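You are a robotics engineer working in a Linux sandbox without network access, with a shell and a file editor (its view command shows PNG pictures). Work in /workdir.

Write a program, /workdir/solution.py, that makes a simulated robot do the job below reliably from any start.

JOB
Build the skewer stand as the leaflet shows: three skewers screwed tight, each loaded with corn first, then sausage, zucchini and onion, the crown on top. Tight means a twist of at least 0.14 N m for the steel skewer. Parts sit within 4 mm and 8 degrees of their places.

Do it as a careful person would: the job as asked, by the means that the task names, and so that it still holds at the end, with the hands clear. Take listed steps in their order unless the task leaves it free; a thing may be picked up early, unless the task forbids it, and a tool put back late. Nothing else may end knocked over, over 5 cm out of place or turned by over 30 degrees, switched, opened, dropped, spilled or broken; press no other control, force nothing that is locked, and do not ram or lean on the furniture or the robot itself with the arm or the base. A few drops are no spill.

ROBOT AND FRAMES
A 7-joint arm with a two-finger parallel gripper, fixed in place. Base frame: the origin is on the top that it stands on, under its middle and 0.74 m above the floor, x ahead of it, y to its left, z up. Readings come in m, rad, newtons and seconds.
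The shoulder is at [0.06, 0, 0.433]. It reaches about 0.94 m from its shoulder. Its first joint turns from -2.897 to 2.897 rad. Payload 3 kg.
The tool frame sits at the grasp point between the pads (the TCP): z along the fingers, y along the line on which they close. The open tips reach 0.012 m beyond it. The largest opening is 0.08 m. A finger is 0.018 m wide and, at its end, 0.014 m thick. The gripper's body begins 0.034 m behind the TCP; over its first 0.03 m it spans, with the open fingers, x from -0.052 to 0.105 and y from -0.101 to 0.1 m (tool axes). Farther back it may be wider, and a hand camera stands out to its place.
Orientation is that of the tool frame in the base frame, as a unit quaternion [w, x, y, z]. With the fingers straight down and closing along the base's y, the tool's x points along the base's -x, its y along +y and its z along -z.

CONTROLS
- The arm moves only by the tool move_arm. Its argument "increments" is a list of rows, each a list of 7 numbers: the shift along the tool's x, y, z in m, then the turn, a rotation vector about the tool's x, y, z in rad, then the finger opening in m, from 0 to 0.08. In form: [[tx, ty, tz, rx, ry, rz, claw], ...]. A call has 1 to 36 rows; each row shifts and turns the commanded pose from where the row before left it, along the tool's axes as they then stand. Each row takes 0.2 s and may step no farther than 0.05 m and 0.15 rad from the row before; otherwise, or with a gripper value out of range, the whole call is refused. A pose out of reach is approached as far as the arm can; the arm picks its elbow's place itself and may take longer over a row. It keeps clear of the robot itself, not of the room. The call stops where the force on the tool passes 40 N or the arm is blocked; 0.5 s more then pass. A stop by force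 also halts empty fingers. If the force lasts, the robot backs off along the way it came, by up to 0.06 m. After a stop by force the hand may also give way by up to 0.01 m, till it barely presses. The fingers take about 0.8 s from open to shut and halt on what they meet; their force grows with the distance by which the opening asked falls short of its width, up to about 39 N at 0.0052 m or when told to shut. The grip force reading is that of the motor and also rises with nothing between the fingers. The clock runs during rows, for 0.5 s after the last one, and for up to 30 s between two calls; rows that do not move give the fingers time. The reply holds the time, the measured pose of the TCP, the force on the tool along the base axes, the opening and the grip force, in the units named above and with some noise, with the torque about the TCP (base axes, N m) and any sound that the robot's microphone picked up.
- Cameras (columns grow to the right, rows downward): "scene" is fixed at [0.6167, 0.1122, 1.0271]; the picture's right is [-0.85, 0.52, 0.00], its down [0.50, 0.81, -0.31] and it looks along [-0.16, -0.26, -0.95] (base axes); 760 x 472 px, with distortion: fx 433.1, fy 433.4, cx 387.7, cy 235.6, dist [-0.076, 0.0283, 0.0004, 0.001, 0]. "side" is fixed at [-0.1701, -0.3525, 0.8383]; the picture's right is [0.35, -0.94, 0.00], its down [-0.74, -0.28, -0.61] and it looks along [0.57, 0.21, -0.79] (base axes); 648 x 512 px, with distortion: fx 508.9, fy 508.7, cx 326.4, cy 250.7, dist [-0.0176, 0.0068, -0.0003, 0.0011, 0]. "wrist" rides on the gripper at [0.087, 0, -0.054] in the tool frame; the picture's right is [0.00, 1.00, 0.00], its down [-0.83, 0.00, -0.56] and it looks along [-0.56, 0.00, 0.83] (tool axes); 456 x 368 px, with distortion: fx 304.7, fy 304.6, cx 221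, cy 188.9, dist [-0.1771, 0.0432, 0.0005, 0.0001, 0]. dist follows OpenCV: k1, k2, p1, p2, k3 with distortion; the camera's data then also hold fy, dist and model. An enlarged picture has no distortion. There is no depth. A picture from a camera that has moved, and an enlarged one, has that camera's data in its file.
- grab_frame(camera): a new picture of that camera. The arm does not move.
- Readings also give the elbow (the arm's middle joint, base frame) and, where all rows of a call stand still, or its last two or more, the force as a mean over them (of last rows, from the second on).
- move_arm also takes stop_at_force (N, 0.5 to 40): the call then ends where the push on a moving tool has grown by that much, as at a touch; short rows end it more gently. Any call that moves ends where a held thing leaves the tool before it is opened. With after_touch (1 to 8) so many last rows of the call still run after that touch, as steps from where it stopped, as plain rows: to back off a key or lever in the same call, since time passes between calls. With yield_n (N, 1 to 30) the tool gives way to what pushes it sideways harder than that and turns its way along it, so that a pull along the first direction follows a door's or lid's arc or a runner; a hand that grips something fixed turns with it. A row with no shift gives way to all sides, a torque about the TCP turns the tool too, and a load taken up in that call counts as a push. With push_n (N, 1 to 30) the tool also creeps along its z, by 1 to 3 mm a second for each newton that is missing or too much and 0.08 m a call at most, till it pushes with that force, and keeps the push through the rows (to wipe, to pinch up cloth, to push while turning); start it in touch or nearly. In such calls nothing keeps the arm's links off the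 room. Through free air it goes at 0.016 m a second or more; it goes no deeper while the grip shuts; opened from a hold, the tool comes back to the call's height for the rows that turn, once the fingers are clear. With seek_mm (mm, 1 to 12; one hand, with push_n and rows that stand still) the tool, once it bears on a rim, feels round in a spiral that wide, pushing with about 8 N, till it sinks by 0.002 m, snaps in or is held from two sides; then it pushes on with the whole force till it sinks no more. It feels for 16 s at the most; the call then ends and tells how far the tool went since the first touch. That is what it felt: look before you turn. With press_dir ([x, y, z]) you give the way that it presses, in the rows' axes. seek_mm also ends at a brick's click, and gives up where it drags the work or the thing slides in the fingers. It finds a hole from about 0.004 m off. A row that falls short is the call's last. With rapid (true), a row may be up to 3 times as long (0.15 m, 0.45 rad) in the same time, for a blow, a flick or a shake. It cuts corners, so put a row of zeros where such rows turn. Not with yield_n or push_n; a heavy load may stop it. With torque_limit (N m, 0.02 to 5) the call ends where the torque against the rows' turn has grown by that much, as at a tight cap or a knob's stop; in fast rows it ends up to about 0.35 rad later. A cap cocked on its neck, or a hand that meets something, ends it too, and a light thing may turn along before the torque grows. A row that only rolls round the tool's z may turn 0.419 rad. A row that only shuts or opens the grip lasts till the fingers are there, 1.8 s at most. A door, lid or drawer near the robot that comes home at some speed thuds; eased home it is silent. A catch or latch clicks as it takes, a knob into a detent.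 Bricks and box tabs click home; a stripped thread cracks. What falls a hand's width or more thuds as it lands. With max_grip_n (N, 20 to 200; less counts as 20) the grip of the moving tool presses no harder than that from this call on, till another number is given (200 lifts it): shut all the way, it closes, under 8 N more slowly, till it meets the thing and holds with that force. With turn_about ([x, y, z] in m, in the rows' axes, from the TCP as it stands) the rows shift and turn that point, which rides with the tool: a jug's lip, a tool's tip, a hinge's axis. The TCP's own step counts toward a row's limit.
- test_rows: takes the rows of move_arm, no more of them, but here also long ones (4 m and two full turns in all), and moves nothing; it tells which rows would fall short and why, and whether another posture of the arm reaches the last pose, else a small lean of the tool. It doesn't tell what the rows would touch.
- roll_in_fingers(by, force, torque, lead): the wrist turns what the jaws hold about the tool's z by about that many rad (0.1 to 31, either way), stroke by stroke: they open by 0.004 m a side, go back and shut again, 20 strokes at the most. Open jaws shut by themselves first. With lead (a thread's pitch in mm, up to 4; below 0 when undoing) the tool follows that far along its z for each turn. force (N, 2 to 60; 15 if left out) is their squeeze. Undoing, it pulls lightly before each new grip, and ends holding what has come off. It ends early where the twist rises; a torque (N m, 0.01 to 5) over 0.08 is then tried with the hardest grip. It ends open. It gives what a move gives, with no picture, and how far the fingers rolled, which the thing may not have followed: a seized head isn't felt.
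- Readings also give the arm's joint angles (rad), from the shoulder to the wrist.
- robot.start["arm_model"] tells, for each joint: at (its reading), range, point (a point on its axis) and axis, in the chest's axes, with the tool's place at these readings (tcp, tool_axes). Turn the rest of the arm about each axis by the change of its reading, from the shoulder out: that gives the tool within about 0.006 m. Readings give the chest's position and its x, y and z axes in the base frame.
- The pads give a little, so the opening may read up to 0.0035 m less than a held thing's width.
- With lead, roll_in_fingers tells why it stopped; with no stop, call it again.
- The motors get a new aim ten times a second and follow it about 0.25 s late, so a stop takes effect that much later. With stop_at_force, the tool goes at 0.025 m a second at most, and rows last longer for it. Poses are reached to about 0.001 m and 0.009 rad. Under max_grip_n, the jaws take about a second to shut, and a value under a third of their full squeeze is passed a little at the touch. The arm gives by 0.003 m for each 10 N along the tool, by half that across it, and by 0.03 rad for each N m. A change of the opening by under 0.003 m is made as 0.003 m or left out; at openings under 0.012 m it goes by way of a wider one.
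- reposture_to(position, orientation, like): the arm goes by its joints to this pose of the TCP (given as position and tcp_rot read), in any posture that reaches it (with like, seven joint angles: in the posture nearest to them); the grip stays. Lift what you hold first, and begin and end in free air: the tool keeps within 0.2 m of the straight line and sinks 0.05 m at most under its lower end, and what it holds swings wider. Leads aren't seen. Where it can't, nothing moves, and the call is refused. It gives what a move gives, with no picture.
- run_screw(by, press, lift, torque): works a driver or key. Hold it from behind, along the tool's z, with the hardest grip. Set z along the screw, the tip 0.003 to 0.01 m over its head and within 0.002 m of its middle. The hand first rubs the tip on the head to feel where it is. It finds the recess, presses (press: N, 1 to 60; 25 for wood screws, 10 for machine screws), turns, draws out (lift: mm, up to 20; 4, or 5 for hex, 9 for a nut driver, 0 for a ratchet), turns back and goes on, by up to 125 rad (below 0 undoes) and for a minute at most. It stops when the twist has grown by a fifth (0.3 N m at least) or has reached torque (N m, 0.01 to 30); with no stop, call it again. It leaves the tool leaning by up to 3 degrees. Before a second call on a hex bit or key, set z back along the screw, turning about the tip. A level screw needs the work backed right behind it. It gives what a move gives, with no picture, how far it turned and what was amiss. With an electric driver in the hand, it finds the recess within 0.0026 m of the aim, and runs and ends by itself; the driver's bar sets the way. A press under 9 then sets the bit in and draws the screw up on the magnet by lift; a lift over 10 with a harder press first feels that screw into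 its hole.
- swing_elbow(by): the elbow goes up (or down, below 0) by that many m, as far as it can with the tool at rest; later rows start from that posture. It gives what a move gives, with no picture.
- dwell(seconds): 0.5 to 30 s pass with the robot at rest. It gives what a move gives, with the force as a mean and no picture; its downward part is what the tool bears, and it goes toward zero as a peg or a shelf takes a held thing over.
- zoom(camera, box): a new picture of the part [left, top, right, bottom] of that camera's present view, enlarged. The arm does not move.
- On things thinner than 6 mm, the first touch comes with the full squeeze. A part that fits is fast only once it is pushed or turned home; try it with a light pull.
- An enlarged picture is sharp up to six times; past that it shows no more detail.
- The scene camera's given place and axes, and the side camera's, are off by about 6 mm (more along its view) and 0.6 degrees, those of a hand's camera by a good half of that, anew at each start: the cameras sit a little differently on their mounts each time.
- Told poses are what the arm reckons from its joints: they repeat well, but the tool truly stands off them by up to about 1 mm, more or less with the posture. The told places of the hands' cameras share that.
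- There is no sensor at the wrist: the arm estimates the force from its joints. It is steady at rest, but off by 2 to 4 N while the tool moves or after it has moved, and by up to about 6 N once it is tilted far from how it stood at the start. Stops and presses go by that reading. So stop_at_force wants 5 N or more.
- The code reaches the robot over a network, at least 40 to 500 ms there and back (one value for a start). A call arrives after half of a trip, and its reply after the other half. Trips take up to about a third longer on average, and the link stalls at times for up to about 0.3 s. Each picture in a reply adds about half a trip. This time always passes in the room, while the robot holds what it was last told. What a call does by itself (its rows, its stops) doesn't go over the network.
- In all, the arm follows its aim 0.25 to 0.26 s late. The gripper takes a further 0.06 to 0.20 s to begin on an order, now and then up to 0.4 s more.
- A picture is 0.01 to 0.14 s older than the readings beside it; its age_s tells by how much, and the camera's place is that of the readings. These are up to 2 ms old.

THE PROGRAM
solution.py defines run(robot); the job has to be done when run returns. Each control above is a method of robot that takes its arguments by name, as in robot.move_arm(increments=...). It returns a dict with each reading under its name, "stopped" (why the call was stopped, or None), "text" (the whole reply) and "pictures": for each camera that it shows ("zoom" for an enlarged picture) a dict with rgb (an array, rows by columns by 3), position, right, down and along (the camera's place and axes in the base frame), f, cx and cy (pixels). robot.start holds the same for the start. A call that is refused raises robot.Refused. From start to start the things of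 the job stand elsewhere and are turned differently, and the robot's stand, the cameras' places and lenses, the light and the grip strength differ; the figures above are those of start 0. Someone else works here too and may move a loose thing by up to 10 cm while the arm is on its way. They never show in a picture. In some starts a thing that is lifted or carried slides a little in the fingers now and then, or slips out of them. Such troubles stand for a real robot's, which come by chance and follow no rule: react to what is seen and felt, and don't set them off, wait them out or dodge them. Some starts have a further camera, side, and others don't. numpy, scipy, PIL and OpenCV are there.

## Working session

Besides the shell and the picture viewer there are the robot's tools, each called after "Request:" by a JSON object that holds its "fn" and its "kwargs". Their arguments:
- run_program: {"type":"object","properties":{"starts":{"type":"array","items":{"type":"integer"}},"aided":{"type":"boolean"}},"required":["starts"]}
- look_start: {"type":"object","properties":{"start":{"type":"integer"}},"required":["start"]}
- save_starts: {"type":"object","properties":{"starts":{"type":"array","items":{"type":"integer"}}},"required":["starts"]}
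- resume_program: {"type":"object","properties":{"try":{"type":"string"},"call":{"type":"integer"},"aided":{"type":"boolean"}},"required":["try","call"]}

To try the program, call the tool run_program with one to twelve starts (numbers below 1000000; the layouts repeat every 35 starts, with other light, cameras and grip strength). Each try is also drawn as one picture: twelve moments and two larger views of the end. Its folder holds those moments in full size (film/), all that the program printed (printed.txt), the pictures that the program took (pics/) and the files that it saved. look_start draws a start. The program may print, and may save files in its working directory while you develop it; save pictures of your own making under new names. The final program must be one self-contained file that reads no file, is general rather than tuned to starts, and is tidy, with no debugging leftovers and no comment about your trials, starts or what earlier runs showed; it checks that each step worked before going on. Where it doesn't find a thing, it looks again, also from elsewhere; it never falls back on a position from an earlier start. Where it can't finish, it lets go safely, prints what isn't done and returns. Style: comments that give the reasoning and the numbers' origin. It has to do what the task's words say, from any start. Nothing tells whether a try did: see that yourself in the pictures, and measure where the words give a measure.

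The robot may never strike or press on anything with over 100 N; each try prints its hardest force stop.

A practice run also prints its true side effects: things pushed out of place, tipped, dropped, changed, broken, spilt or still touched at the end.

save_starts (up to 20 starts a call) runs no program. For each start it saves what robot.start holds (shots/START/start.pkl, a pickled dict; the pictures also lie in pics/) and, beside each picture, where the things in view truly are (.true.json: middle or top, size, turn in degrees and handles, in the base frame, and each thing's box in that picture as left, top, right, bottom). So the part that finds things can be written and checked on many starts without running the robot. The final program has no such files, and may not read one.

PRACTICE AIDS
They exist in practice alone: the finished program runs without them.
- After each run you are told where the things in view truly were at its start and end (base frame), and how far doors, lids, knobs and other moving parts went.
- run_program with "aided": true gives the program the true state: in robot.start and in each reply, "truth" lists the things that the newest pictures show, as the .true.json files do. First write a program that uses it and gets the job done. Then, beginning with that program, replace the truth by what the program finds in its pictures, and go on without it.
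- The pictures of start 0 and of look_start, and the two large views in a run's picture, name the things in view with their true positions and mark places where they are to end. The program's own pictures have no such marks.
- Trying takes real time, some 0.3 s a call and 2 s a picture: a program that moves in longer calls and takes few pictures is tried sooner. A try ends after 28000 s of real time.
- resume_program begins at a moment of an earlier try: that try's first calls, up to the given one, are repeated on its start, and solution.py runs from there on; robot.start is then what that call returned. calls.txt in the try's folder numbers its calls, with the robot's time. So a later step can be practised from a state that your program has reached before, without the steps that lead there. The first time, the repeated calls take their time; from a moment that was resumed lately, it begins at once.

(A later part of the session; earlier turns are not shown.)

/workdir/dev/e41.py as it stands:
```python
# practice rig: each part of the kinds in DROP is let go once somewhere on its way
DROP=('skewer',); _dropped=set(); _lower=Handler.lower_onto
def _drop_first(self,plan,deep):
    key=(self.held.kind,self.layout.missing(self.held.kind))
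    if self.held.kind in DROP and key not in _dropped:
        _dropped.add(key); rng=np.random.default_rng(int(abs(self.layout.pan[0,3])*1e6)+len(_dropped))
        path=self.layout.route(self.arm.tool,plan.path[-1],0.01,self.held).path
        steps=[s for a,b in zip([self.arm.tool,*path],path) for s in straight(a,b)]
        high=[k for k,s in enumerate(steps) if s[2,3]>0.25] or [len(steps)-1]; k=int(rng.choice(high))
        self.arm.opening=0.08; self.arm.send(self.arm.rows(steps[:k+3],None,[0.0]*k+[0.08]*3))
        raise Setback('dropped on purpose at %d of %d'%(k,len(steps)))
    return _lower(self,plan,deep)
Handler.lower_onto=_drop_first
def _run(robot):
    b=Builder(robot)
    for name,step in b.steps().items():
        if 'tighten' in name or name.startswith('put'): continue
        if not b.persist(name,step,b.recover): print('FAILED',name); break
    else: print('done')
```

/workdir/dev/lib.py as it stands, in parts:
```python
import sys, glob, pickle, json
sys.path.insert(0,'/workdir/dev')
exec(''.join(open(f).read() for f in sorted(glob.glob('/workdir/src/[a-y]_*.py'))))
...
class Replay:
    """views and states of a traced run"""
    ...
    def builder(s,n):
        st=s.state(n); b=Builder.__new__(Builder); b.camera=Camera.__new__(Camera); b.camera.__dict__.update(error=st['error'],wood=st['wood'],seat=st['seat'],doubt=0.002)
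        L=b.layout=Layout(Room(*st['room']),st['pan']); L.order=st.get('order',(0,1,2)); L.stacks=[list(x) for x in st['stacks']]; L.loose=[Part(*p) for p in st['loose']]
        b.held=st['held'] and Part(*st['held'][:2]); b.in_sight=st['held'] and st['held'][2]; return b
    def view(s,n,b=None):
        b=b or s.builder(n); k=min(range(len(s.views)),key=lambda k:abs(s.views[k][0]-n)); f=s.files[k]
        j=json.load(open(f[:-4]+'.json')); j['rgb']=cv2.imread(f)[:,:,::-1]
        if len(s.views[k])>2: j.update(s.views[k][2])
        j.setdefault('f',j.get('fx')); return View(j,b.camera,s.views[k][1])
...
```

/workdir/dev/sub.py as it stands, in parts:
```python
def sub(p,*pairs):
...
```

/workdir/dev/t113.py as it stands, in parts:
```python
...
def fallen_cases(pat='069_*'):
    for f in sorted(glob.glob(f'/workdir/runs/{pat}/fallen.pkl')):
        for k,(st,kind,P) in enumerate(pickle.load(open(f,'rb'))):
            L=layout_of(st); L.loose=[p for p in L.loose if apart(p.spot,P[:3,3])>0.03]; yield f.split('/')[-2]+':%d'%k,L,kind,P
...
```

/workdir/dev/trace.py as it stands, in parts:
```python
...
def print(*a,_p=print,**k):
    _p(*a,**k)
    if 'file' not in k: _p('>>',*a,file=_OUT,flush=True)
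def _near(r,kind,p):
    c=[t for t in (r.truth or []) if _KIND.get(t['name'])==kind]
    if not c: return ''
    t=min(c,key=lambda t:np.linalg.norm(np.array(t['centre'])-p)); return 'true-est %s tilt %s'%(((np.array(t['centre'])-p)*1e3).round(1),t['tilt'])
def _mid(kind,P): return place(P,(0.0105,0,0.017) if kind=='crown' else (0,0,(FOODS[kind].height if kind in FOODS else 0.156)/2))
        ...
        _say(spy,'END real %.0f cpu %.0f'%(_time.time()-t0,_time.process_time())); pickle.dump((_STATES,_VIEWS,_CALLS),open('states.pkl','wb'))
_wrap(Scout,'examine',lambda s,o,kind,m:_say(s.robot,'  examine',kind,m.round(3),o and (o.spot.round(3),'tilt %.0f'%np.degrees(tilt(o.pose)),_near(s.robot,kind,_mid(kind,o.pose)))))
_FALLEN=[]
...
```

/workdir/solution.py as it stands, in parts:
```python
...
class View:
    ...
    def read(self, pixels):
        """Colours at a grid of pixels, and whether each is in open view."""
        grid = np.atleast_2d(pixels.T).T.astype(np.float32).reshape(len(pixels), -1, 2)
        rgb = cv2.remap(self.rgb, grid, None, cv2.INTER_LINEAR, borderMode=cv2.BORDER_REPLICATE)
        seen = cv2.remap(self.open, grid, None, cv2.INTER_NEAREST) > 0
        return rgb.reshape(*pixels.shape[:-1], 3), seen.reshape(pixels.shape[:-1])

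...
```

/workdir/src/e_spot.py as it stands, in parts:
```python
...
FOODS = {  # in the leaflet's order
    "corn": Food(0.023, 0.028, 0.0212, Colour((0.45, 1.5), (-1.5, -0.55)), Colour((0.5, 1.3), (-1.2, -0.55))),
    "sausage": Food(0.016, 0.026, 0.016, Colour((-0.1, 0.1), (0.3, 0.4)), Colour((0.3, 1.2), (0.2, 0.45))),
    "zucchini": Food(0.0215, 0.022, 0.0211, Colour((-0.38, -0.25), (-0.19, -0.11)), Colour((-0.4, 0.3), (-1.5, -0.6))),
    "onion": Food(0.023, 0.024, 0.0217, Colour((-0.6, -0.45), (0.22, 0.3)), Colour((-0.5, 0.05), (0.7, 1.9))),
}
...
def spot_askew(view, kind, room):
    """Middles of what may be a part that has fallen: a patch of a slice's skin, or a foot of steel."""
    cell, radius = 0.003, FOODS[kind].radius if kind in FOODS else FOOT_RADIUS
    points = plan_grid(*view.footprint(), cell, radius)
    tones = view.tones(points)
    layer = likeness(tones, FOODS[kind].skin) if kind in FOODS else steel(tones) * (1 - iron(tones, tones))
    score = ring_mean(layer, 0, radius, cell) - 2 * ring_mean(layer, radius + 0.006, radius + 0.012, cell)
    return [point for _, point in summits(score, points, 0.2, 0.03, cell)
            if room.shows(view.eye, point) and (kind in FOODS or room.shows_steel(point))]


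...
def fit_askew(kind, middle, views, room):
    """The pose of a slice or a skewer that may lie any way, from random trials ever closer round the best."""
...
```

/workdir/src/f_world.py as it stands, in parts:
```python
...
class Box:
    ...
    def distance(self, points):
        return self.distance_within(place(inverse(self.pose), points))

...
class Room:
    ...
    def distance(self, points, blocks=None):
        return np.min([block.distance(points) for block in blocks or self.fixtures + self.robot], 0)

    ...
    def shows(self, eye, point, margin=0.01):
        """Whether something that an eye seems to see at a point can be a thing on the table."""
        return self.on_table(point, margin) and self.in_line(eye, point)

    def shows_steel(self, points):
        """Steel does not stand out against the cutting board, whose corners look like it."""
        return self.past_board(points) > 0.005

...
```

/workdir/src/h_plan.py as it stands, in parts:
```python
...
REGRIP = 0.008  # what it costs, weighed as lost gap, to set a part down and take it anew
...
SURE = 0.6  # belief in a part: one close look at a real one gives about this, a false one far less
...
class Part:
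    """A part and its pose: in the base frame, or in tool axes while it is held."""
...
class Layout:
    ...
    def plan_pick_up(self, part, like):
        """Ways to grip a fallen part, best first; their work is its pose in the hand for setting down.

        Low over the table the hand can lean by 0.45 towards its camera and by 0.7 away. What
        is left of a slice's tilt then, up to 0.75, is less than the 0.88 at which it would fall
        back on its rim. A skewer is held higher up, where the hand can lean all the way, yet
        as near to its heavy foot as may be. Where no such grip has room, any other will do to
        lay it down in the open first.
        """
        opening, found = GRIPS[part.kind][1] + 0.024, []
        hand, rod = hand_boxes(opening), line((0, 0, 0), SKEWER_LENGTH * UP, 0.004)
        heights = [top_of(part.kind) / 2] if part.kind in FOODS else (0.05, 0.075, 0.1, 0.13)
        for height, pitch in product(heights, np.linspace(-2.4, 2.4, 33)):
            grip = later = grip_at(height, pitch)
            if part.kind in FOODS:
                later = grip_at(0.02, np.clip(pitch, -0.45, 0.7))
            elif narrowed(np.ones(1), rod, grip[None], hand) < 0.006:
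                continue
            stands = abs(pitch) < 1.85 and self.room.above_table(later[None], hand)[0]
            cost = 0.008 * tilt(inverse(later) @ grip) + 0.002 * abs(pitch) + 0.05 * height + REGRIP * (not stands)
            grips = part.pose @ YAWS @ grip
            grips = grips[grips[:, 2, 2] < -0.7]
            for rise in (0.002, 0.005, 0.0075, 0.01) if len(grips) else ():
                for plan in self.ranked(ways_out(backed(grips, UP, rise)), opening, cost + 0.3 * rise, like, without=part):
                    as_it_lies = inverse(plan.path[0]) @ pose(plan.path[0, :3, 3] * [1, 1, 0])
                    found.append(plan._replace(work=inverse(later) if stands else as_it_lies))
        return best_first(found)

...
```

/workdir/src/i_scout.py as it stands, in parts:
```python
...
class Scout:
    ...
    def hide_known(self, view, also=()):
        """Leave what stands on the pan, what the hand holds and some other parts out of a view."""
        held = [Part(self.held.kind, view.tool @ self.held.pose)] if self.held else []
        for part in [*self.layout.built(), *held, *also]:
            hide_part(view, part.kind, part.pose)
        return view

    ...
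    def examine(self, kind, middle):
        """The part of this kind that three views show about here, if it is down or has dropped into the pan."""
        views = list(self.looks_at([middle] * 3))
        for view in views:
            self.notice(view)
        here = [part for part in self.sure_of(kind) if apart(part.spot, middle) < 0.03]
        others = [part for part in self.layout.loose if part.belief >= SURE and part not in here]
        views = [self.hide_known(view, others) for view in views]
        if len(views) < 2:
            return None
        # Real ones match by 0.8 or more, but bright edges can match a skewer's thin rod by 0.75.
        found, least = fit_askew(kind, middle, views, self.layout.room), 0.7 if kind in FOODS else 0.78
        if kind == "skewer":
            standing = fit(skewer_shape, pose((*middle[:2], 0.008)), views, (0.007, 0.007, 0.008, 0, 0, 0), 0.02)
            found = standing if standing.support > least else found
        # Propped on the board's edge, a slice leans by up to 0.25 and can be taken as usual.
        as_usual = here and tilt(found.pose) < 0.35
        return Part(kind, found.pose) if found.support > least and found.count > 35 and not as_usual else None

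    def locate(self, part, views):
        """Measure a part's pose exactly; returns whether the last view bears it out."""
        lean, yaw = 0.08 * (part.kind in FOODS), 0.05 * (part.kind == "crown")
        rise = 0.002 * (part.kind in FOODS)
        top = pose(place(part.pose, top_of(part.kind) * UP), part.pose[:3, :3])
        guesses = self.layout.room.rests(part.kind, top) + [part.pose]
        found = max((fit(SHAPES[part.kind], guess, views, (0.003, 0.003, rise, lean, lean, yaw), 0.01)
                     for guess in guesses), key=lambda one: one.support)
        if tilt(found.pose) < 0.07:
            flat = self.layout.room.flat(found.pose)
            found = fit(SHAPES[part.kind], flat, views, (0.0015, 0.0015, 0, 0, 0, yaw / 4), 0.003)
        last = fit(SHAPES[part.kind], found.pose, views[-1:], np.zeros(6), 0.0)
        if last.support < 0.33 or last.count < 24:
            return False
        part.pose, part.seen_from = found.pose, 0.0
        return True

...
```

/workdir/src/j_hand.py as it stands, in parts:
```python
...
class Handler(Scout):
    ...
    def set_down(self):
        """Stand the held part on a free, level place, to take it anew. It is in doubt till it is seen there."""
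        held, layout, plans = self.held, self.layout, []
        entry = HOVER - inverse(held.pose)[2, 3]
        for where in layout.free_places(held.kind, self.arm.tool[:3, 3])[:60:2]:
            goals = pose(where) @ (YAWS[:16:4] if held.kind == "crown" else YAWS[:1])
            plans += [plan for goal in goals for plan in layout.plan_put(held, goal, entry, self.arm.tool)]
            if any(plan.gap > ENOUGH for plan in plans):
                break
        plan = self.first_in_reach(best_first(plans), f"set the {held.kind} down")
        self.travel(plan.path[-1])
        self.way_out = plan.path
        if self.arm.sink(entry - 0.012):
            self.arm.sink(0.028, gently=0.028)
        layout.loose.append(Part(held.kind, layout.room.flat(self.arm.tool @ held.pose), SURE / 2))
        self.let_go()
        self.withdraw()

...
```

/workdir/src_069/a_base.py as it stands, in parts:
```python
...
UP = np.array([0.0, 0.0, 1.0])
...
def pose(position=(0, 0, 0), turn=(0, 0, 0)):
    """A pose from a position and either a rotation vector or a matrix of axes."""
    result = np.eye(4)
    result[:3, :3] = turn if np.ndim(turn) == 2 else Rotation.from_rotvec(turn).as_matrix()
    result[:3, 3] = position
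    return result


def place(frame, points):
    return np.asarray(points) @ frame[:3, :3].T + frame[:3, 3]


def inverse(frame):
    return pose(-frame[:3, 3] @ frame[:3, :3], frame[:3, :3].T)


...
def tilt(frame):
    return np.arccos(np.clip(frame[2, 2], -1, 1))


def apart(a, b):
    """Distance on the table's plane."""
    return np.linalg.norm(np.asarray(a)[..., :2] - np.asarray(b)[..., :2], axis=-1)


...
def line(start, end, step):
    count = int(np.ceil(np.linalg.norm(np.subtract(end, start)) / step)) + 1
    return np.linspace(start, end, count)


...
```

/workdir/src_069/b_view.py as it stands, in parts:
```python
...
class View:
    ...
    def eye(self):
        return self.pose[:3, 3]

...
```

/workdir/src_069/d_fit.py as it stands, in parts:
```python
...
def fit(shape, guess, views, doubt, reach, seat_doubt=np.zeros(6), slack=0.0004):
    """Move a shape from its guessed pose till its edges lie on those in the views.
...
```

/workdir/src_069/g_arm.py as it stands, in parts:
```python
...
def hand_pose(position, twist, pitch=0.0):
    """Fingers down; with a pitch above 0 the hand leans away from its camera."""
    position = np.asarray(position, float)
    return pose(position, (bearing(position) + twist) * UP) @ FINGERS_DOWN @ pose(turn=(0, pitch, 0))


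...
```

```bash
cd /workdir; cat > /tmp/ed.py <<'E'
import sys; sys.path.insert(0,'/workdir/dev')
from sub import sub
sub('src/i_scout.py',
('        # Real ones match by 0.8 or more','    def locate(self'),
'''        found = fit_askew(kind, middle, views, self.layout.room)
        # Real ones match by 0.8 or more, but bright edges can match a skewer's thin rod by 0.75.
        real = found.support > (0.7 if kind in FOODS else 0.78) and found.count > 35
        if kind == "skewer":
            standing = fit(skewer_shape, pose((*middle[:2], 0.008)), views, (0.007, 0.007, 0.008, 0, 0, 0), 0.02)
            found, real = (standing, True) if standing.support > 0.7 and standing.count > 90 else (found, real)
        if real and here and tilt(found.pose) < 0.35:  # propped on the board's edge, a slice leans by 0.25
            return None
        self.layout.loose = [part for part in self.layout.loose if part not in here]
        return Part(kind, found.pose) if real else None

''')
sub('src/j_hand.py','SURE / 2))','0.9 * SURE))')
E
python3 /tmp/ed.py; cd dev; cat > t123.py <<'E'
from lib import *
from multiprocessing import Pool
def job(s):
    R=Replay(f'069_start{s}'); tried=[]
    for n,*_ in [v for v in R.views if 75<v[0]<420]:
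        b=R.builder(n)
        if b.held: continue
        v=R.view(n,b)
        if v.eye[2]<0.22: continue
        for m in spot_askew(b.hide_known(v,[p for p in b.layout.loose if p.belief>=SURE]),'skewer',b.layout.room):
            if all(apart(m,o[0])>0.03 for o in tried): tried.append((m,n,b.layout.room.distance(m)))
    return s,['%s n%d d%.0f'%(m[:2].round(2),n,d*1e3) for m,n,d in tried]
with Pool(2) as p:
    for o in p.map(job,range(112,120),1): print(*o)
E
OMP_NUM_THREADS=1 python3 t123.py
```

```text
112 ['[ 0.17 -0.41] n76 d86', '[ 0.05 -0.1 ] n76 d38', '[-0.05 -0.1 ] n76 d46', '[-0.09 -0.27] n76 d53', '[ 0.18 -0.5 ] n80 d4', '[ 0.13 -0.5 ] n82 d3', '[ 0.37 -0.5 ] n96 d3', '[ 0.14 -0.42] n96 d83', '[ 0.1  -0.42] n98 d82', '[ 0.23 -0.34] n98 d158', '[ 0.47 -0.5 ] n104 d4', '[-0.01 -0.1 ] n121 d46', '[ 0.35 -0.29] n129 d207', '[ 0.43 -0.36] n131 d140', '[ 0.02 -0.4 ] n160 d139', '[ 0.25 -0.28] n171 d180', '[ 0.23 -0.5 ] n183 d2', '[ 0.12 -0.66] n185 d33', '[ 0.32 -0.37] n185 d132', '[ 0.13 -0.59] n187 d50', '[ 0.06 -0.51] n194 d60', '[ 0.43 -0.03] n234 d273', '[ 0.31 -0.23] n240 d190', '[ 0.12 -0.54] n288 d25', '[ 0.28 -0.36] n299 d144', '[ 0.31 -0.29] n305 d213', '[ 0.27 -0.4 ] n319 d96', '[ 0.53 -0.5 ] n328 d2', '[ 0.33 -0.47] n343 d35']
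113 ['[0.27 0.28] n77 d143', '[0.26 0.11] n77 d112', '[0.5  0.29] n77 d6', '[0.21 0.16] n77 d71', '[0.2  0.08] n80 d65', '[0.51 0.25] n80 d2', '[0.5  0.44] n84 d11', '[0.5  0.19] n92 d11', '[0.5  0.35] n94 d10', '[0.51 0.13] n96 d1', '[0.67 0.12] n96 d26', '[0.29 0.36] n98 d205', '[0.21 0.33] n98 d132', '[0.5  0.52] n100 d7', '[0.5  0.39] n110 d6', '[0.34 0.32] n145 d159', '[0.51 0.49] n166 d2', '[-0.01  0.77] n174 d10', '[0.37 0.41] n262 d135', '[0.5  0.22] n288 d5', '[0.12 0.76] n305 d17', '[0.14 0.14] n331 d46', '[0.13 0.31] n335 d103', '[0.26 0.31] n339 d146', '[ 0.27 -0.1 ] n339 d40', '[0.3  0.27] n392 d163', '[0.01 0.47] n392 d260']
114 ['[ 0.19 -0.39] n76 d105', '[ 0.14 -0.5 ] n76 d6', '[ 0.52 -0.5 ] n76 d4', '[ 0.17 -0.5 ] n78 d2', '[ 0.15 -0.42] n78 d76', '[ 0.01 -0.11] n78 d46', '[ 0.05 -0.41] n80 d107', '[ 0.12 -0.4 ] n80 d98', '[-0.07 -0.06] n88 d46', '[-0.08 -0.35] n88 d64', '[ 0.45 -0.5 ] n90 d5', '[ 0.36 -0.5 ] n102 d5', '[ 0.22 -0.5 ] n113 d6', '[ 0.28 -0.4 ] n113 d97', '[ 0.49 -0.51] n117 d2', '[ 0.25 -0.5 ] n119 d4', '[ 0.36 -0.3 ] n119 d204', '[ 0.44 -0.46] n141 d39', '[ 0.44 -0.24] n141 d259', '[ 0.44 -0.28] n141 d217', '[ 0.05 -0.5 ] n141 d73', '[ 0.44 -0.38] n141 d119', '[ 0.44 -0.33] n141 d173', '[ 0.3  -0.38] n152 d120', '[ 0.3  -0.24] n169 d185', '[ 0.25 -0.3 ] n182 d196', '[ 0.31 -0.5 ] n188 d10', '[ 0.06 -0.09] n212 d31', '[-0.02 -0.1 ] n214 d46', '[ 0.28 -0.5 ] n221 d3', '[ 0.4 -0.5] n245 d5', '[ 0.2  -0.17] n266 d72', '[-0.08 -0.27] n272 d63', '[ 0.35 -0.26] n355 d237', '[ 0.4  -0.31] n370 d190', '[ 0.01 -0.39] n406 d150', '[ 0.12 -0.66] n408 d33']
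115 ['[ 0.29 -0.3 ] n76 d152', '[ 0.34 -0.2 ] n80 d198', '[ 0.43 -0.45] n85 d3', '[ 0.5  -0.07] n85 d279', '[-0.02 -0.09] n95 d46', '[ 0.22 -0.45] n95 d2', '[ 0.33 -0.45] n95 d7', '[ 0.12 -0.49] n97 d27', '[ 0.13 -0.62] n101 d20', '[ 0.53 -0.45] n104 d5', '[ 0.29 -0.46] n113 d1', '[ 0.22 -0.19] n117 d93', '[ 0.34 -0.34] n143 d114', '[ 0.37 -0.27] n143 d183', '[ 0.49 -0.46] n148 d1', '[ 0.14 -0.46] n154 d0', '[ 0.17 -0.45] n157 d2', '[ 0.37 -0.46] n185 d1', '[ 0.4  -0.45] n265 d2', '[-0.1  -0.24] n305 d40', '[ 0.17 -0.2 ] n389 d82', '[ 0.31 -0.22] n393 d182']
116 ['[ 0.35 -0.29] n77 d163', '[ 0.5  -0.45] n79 d5', '[ 0.27 -0.45] n79 d2', '[ 0.38 -0.45] n81 d8', '[ 0.   -0.11] n83 d46', '[ 0.19 -0.22] n93 d108', '[-0.04 -0.23] n93 d53', '[ 0.36 -0.22] n93 d230', '[-0.03 -0.09] n99 d46', '[ 0.32 -0.46] n99 d1', '[ 0.25 -0.2 ] n99 d130', '[ 0.05 -0.1 ] n103 d42', '[ 0.22 -0.45] n105 d5', '[ 0.45 -0.46] n108 d1', '[ 0.39 -0.35] n108 d99', '[ 0.32 -0.3 ] n114 d149', '[ 0.43 -0.17] n124 d276', '[-0.07 -0.06] n131 d46', '[ 0.35 -0.45] n135 d2', '[ 0.41 -0.45] n137 d3', '[ 0.18 -0.45] n140 d7', '[ 0.55 -0.45] n218 d5', '[ 0.18 -0.62] n322 d23', '[ 0.38 -0.16] n377 d227', '[ 0.54 -0.07] n381 d289', '[ 0.49 -0.34] n381 d114', '[ 0.5  -0.11] n383 d329']
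117 ['[ 0.18 -0.35] n77 d154', '[ 0.17 -0.51] n77 d2', '[ 0.51 -0.51] n77 d1', '[ 0.39 -0.51] n77 d3', '[ 0.07 -0.34] n79 d170', '[ 0.13 -0.51] n81 d1', '[ 0.23 -0.5 ] n87 d6', '[ 0.34 -0.5 ] n95 d8', '[ 0.27 -0.35] n106 d156', '[ 0.3  -0.51] n106 d3', '[-0.01 -0.11] n113 d46', '[-0.08 -0.28] n113 d63', '[ 0.45 -0.5 ] n119 d4', '[ 0.24 -0.09] n138 d95', '[ 0.22 -0.15] n138 d81', '[ 0.23 -0.47] n138 d37', '[ 0.26 -0.38] n138 d119', '[ 0.38 -0.31] n138 d196', '[ 0.15 -0.34] n140 d160', '[ 0.25 -0.43] n183 d76', '[ 0.04 -0.39] n223 d137', '[-0.04 -0.1 ] n227 d46', '[ 0.04 -0.1 ] n227 d40', '[ 0.32 -0.23] n249 d199', '[ 0.12 -0.67] n300 d32', '[ 0.21 -0.44] n367 d60']
118 ['[ 0.1  -0.39] n80 d114', '[ 0.12 -0.5 ] n80 d3', '[ 0.11 -0.26] n80 d142', '[ 0.08 -0.5 ] n86 d5', '[ 0.09 -0.36] n88 d142', '[ 0.37 -0.  ] n99 d222', '[ 0.27 -0.23] n99 d163', '[ 0.23 -0.3 ] n105 d192', '[0.34 0.01] n108 d193', '[ 0.31 -0.5 ] n123 d4', '[ 0.19 -0.51] n154 d1', '[ 0.02 -0.1 ] n154 d46', '[ 0.08 -0.6 ] n154 d45', '[ 0.02 -0.43] n165 d89', '[-0.13 -0.29] n168 d65', '[ 0.45 -0.02] n176 d278', '[ 0.48 -0.51] n251 d2', '[ 0.16 -0.5 ] n256 d7', '[ 0.08 -0.63] n262 d50', '[ 0.08 -0.54] n264 d24', '[ 0.1  -0.46] n266 d46', '[ 0.13 -0.46] n284 d38', '[ 0.25 -0.51] n355 d2']
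119 ['[0.38 0.28] n76 d77', '[0.37 0.09] n76 d116', '[0.37 0.38] n76 d86', '[0.23 0.15] n78 d85', '[0.19 0.19] n78 d57', '[0.45 0.26] n80 d7', '[0.45 0.41] n86 d7', '[0.37 0.31] n91 d81', '[0.46 0.56] n91 d4', '[0.45 0.22] n109 d11', '[0.46 0.48] n113 d1', '[0.58 0.17] n119 d62', '[-0.13  0.39] n146 d180', '[0.36 0.42] n158 d99', '[0.45 0.19] n160 d9', '[0.45 0.44] n169 d7', '[0.45 0.31] n181 d9', '[0.45 0.36] n183 d7', '[0.22 0.82] n204 d17', '[-0.12  0.83] n211 d12', '[0.36 0.46] n217 d93', '[ 0.53 -0.01] n292 d75', '[-0.07  0.16] n316 d46', '[-0.12  0.16] n329 d46', '[-0.09  0.83] n331 d11', '[ 0.24 -0.04] n382 d47', '[0.5  0.17] n384 d28', '[0.54 0.06] n398 d107']
```

```bash
cd /workdir; cat > /tmp/ed.py <<'E'
import sys; sys.path.insert(0,'/workdir/dev')
from sub import sub
sub('src/e_spot.py',
'''            if room.shows(view.eye, point) and (kind in FOODS or room.shows_steel(point))]''',
'''            if room.shows(view.eye, point) and (kind in FOODS or room.shows_steel(point))
            and room.distance(line(point, point + 0.05 * UP, 0.05)).min() > 0.012]''')
sub('dev/trace.py',"'tilt %.0f'%np.degrees(tilt(o.pose)),_near(s.robot,kind,_mid(kind,o.pose)))))","'tilt %.0f'%np.degrees(tilt(o.pose)),_near(s.robot,kind,_mid(kind,o.pose)))))")
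E
python3 /tmp/ed.py; cat dev/mk.py; cat dev/t113.py | head -30
```

```text
# builds solution.py = src + the given dev files
import sys,glob
src=''.join(open(f).read() for f in sorted(glob.glob('/workdir/src/[a-y]_*.py')))
for f in sys.argv[1:]: src+='\n'+open(f).read()
open('/workdir/solution.py','w').write(src)
from t111 import *
def layout_of(st):
    L=Layout(Room(*st['room']),st['pan']); L.order=st['order']; L.stacks=[list(x) for x in st['stacks']]; L.loose=[Part(*p) for p in st['loose']]; return L
def fallen_cases(pat='069_*'):
    for f in sorted(glob.glob(f'/workdir/runs/{pat}/fallen.pkl')):
        for k,(st,kind,P) in enumerate(pickle.load(open(f,'rb'))):
            L=layout_of(st); L.loose=[p for p in L.loose if apart(p.spot,P[:3,3])>0.03]; yield f.split('/')[-2]+':%d'%k,L,kind,P
def sketch(L,P,tag):
    im=np.full((330,330,3),255,np.uint8); c=P[:2,3]; q=lambda p:((np.asarray(p)[...,:2]-c)*(1,-1)*500+165)
    dots(im,q(L.points()),col=(0,0,0)); dots(im,q(place(P,part_points('skewer'))),col=(0,0,255)); r=L.room
    for b in (r.card,r.plate,r.board): dots(im,q(b.rim(0.004)),col=(200,100,0))
    dots(im,q(place(r.frames[0],line(LEAFLET[0],LEAFLET[1],0.003))),col=(0,160,0)); dots(im,q(SHOULDER[None]),col=(0,160,0),r=4)
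    for p in L.likely():
        if p.kind=='skewer': dots(im,q(p.spot[None]),col=(255,0,255),r=3)
    cv2.putText(im,tag,(3,14),0,0.45,(0,0,0)); return im
if __name__=='__main__':
    I=[]
    for tag,lay,kind,P in fallen_cases():
        like=hand_pose(P[:3,3]+0.3*UP,0); plans=lay.plan_pick_up(Part('skewer',P),like)
        a=round(max([p.gap for p in plans],default=-1)*1e3)
        b=anygrip(lay,P,(0.05,0.075,0.1),0.02); c=anygrip(lay,P,(0.009,),0.045); d=anygrip(lay,P,(0.03,0.125),0.02); e=anygrip(lay,P,(0.05,0.075,0.1),0.02,joints=False)
        print(tag,P[:3,3].round(3),'tilt %.0f'%np.degrees(tilt(P)),'direct',a,'rod',b,'foot',c,'ends',d,'nojoints',e)
        if a<0: I.append(sketch(lay,P,tag))
    show(I,4,330)
```

```bash
cd /workdir/dev; cat > t124.py <<'E'
from t113 import *
import time
for tag,lay,kind,P in fallen_cases():
    like=hand_pose(P[:3,3]+0.3*UP,0); t=time.time(); plans=lay.plan_pick_up(Part('skewer',P),like); t=time.time()-t
    print(tag,P[:3,3].round(3),'tilt %.0f'%np.degrees(tilt(P)),'t %.1f'%t,[('gap %.0f'%(p.gap*1e3),'lean %.2f'%(np.pi-tilt(p.path[0])),'later %.2f'%(np.pi-tilt(p.work)),'h %.3f'%place(inverse(P),p.path[0][:3,3])[2]) for p in plans[:1]])
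for s,m in ((113,(0.278,0.293,0.017)),(114,(0.304,-0.38,0.008)),(115,(0.295,-0.292,0.008)),(116,(0.34,-0.291,0.017))):
    b=Replay(f'069_start{s}').builder(207 if s==114 else 120); P=pose(m); t=time.time(); plans=b.layout.plan_pick_up(Part('skewer',P),hand_pose(P[:3,3]+0.3*UP,0))
    print(s,'t %.1f'%(time.time()-t),[('gap %.0f'%(p.gap*1e3),'lean %.2f'%(np.pi-tilt(p.path[0])),'later %.2f'%(np.pi-tilt(p.work)),'h %.3f'%place(inverse(P),p.path[0][:3,3])[2]) for p in plans[:1]])
E
OMP_NUM_THREADS=1 python3 t124.py
```

```text
069_start112:0 [ 0.172 -0.402  0.008] tilt 62 t 4.5 [('gap 13', 'lean 0.18', 'later 1.05', 'h 0.076')]
069_start112:1 [ 0.025 -0.388  0.018] tilt 96 t 2.8 [('gap 28', 'lean 0.48', 'later 1.20', 'h 0.049')]
069_start112:2 [ 0.27  -0.357  0.025] tilt 92 t 4.4 [('gap 9', 'lean 0.56', 'later 1.05', 'h 0.075')]
069_start114:0 [ 0.212 -0.384  0.024] tilt 98 t 2.8 [('gap 15', 'lean 0.69', 'later 0.69', 'h 0.050')]
069_start114:1 [ 0.197 -0.394  0.006] tilt 92 t 1.6 [('gap 7', 'lean 0.05', 'later 0.05', 'h 0.050')]
069_start114:2 [ 0.212 -0.383  0.019] tilt 97 t 2.7 [('gap 21', 'lean 0.52', 'later 1.20', 'h 0.049')]
069_start117:0 [ 0.203 -0.347  0.013] tilt 95 t 1.8 [('gap 10', 'lean 0.75', 'later 0.75', 'h 0.049')]
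069_start117:1 [ 0.207 -0.346  0.012] tilt 92 t 1.9 [('gap 16', 'lean 0.64', 'later 0.64', 'h 0.050')]
069_start117:2 [ 0.052 -0.388  0.013] tilt 88 t 4.2 [('gap 13', 'lean 0.35', 'later 1.20', 'h 0.050')]
069_start117:3 [ 0.276 -0.337  0.022] tilt 88 t 6.8 [('gap 28', 'lean 0.75', 'later 0.90', 'h 0.100')]
069_start117:4 [ 0.02  -0.427  0.019] tilt 97 t 3.0 [('gap 25', 'lean 0.49', 'later 1.20', 'h 0.049')]
069_start118:0 [ 0.111 -0.397  0.018] tilt 96 t 2.2 [('gap 29', 'lean 0.09', 'later 1.65', 'h 0.074')]
069_start118:1 [ 0.388 -0.001  0.018] tilt 96 t 2.6 [('gap 30', 'lean 0.20', 'later 1.65', 'h 0.074')]
069_start118:2 [ 0.008 -0.423  0.015] tilt 94 t 2.5 [('gap 20', 'lean 0.14', 'later 0.14', 'h 0.050')]
069_start118:3 [ 0.008 -0.423  0.01 ] tilt 92 t 1.8 [('gap 12', 'lean 0.26', 'later 0.26', 'h 0.050')]
069_start118:4 [ 0.007 -0.423  0.016] tilt 95 t 2.4 [('gap 30', 'lean 0.30', 'later 0.30', 'h 0.049')]
069_start118:5 [ 0.007 -0.423  0.014] tilt 94 t 2.1 [('gap 20', 'lean 0.14', 'later 0.14', 'h 0.050')]
069_start119:0 [0.377 0.27  0.01 ] tilt 75 t 6.5 [('gap 12', 'lean 0.52', 'later 0.90', 'h 0.101')]
113 t 7.9 [('gap 30', 'lean 0.75', 'later 0.75', 'h 0.077')]
114 t 7.6 [('gap 30', 'lean 0.75', 'later 0.75', 'h 0.077')]
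115 t 8.3 [('gap 30', 'lean 0.75', 'later 0.75', 'h 0.077')]
116 t 7.7 [('gap 30', 'lean 0.75', 'later 0.75', 'h 0.077')]
```

```bash
cd /workdir; cat > /tmp/ed.py <<'E'
import sys; sys.path.insert(0,'/workdir/dev')
from sub import sub
sub('src/h_plan.py',
'''            cost = 0.008 * tilt(inverse(later) @ grip) + 0.002 * abs(pitch) + 0.05 * height + REGRIP * (not stands)
''','''            lever = height * np.sin(tilt(part.pose))
            cost = 0.008 * tilt(inverse(later) @ grip) + 0.002 * abs(pitch) + 0.05 * lever + REGRIP * (not stands)
''')
E
python3 /tmp/ed.py; echo "TRIES=4" >> dev/e41.py; python3 dev/mk.py dev/trace.py dev/e41.py; python3 -c "import ast;ast.parse(open('solution.py').read())"
```

```text
(no output)
```

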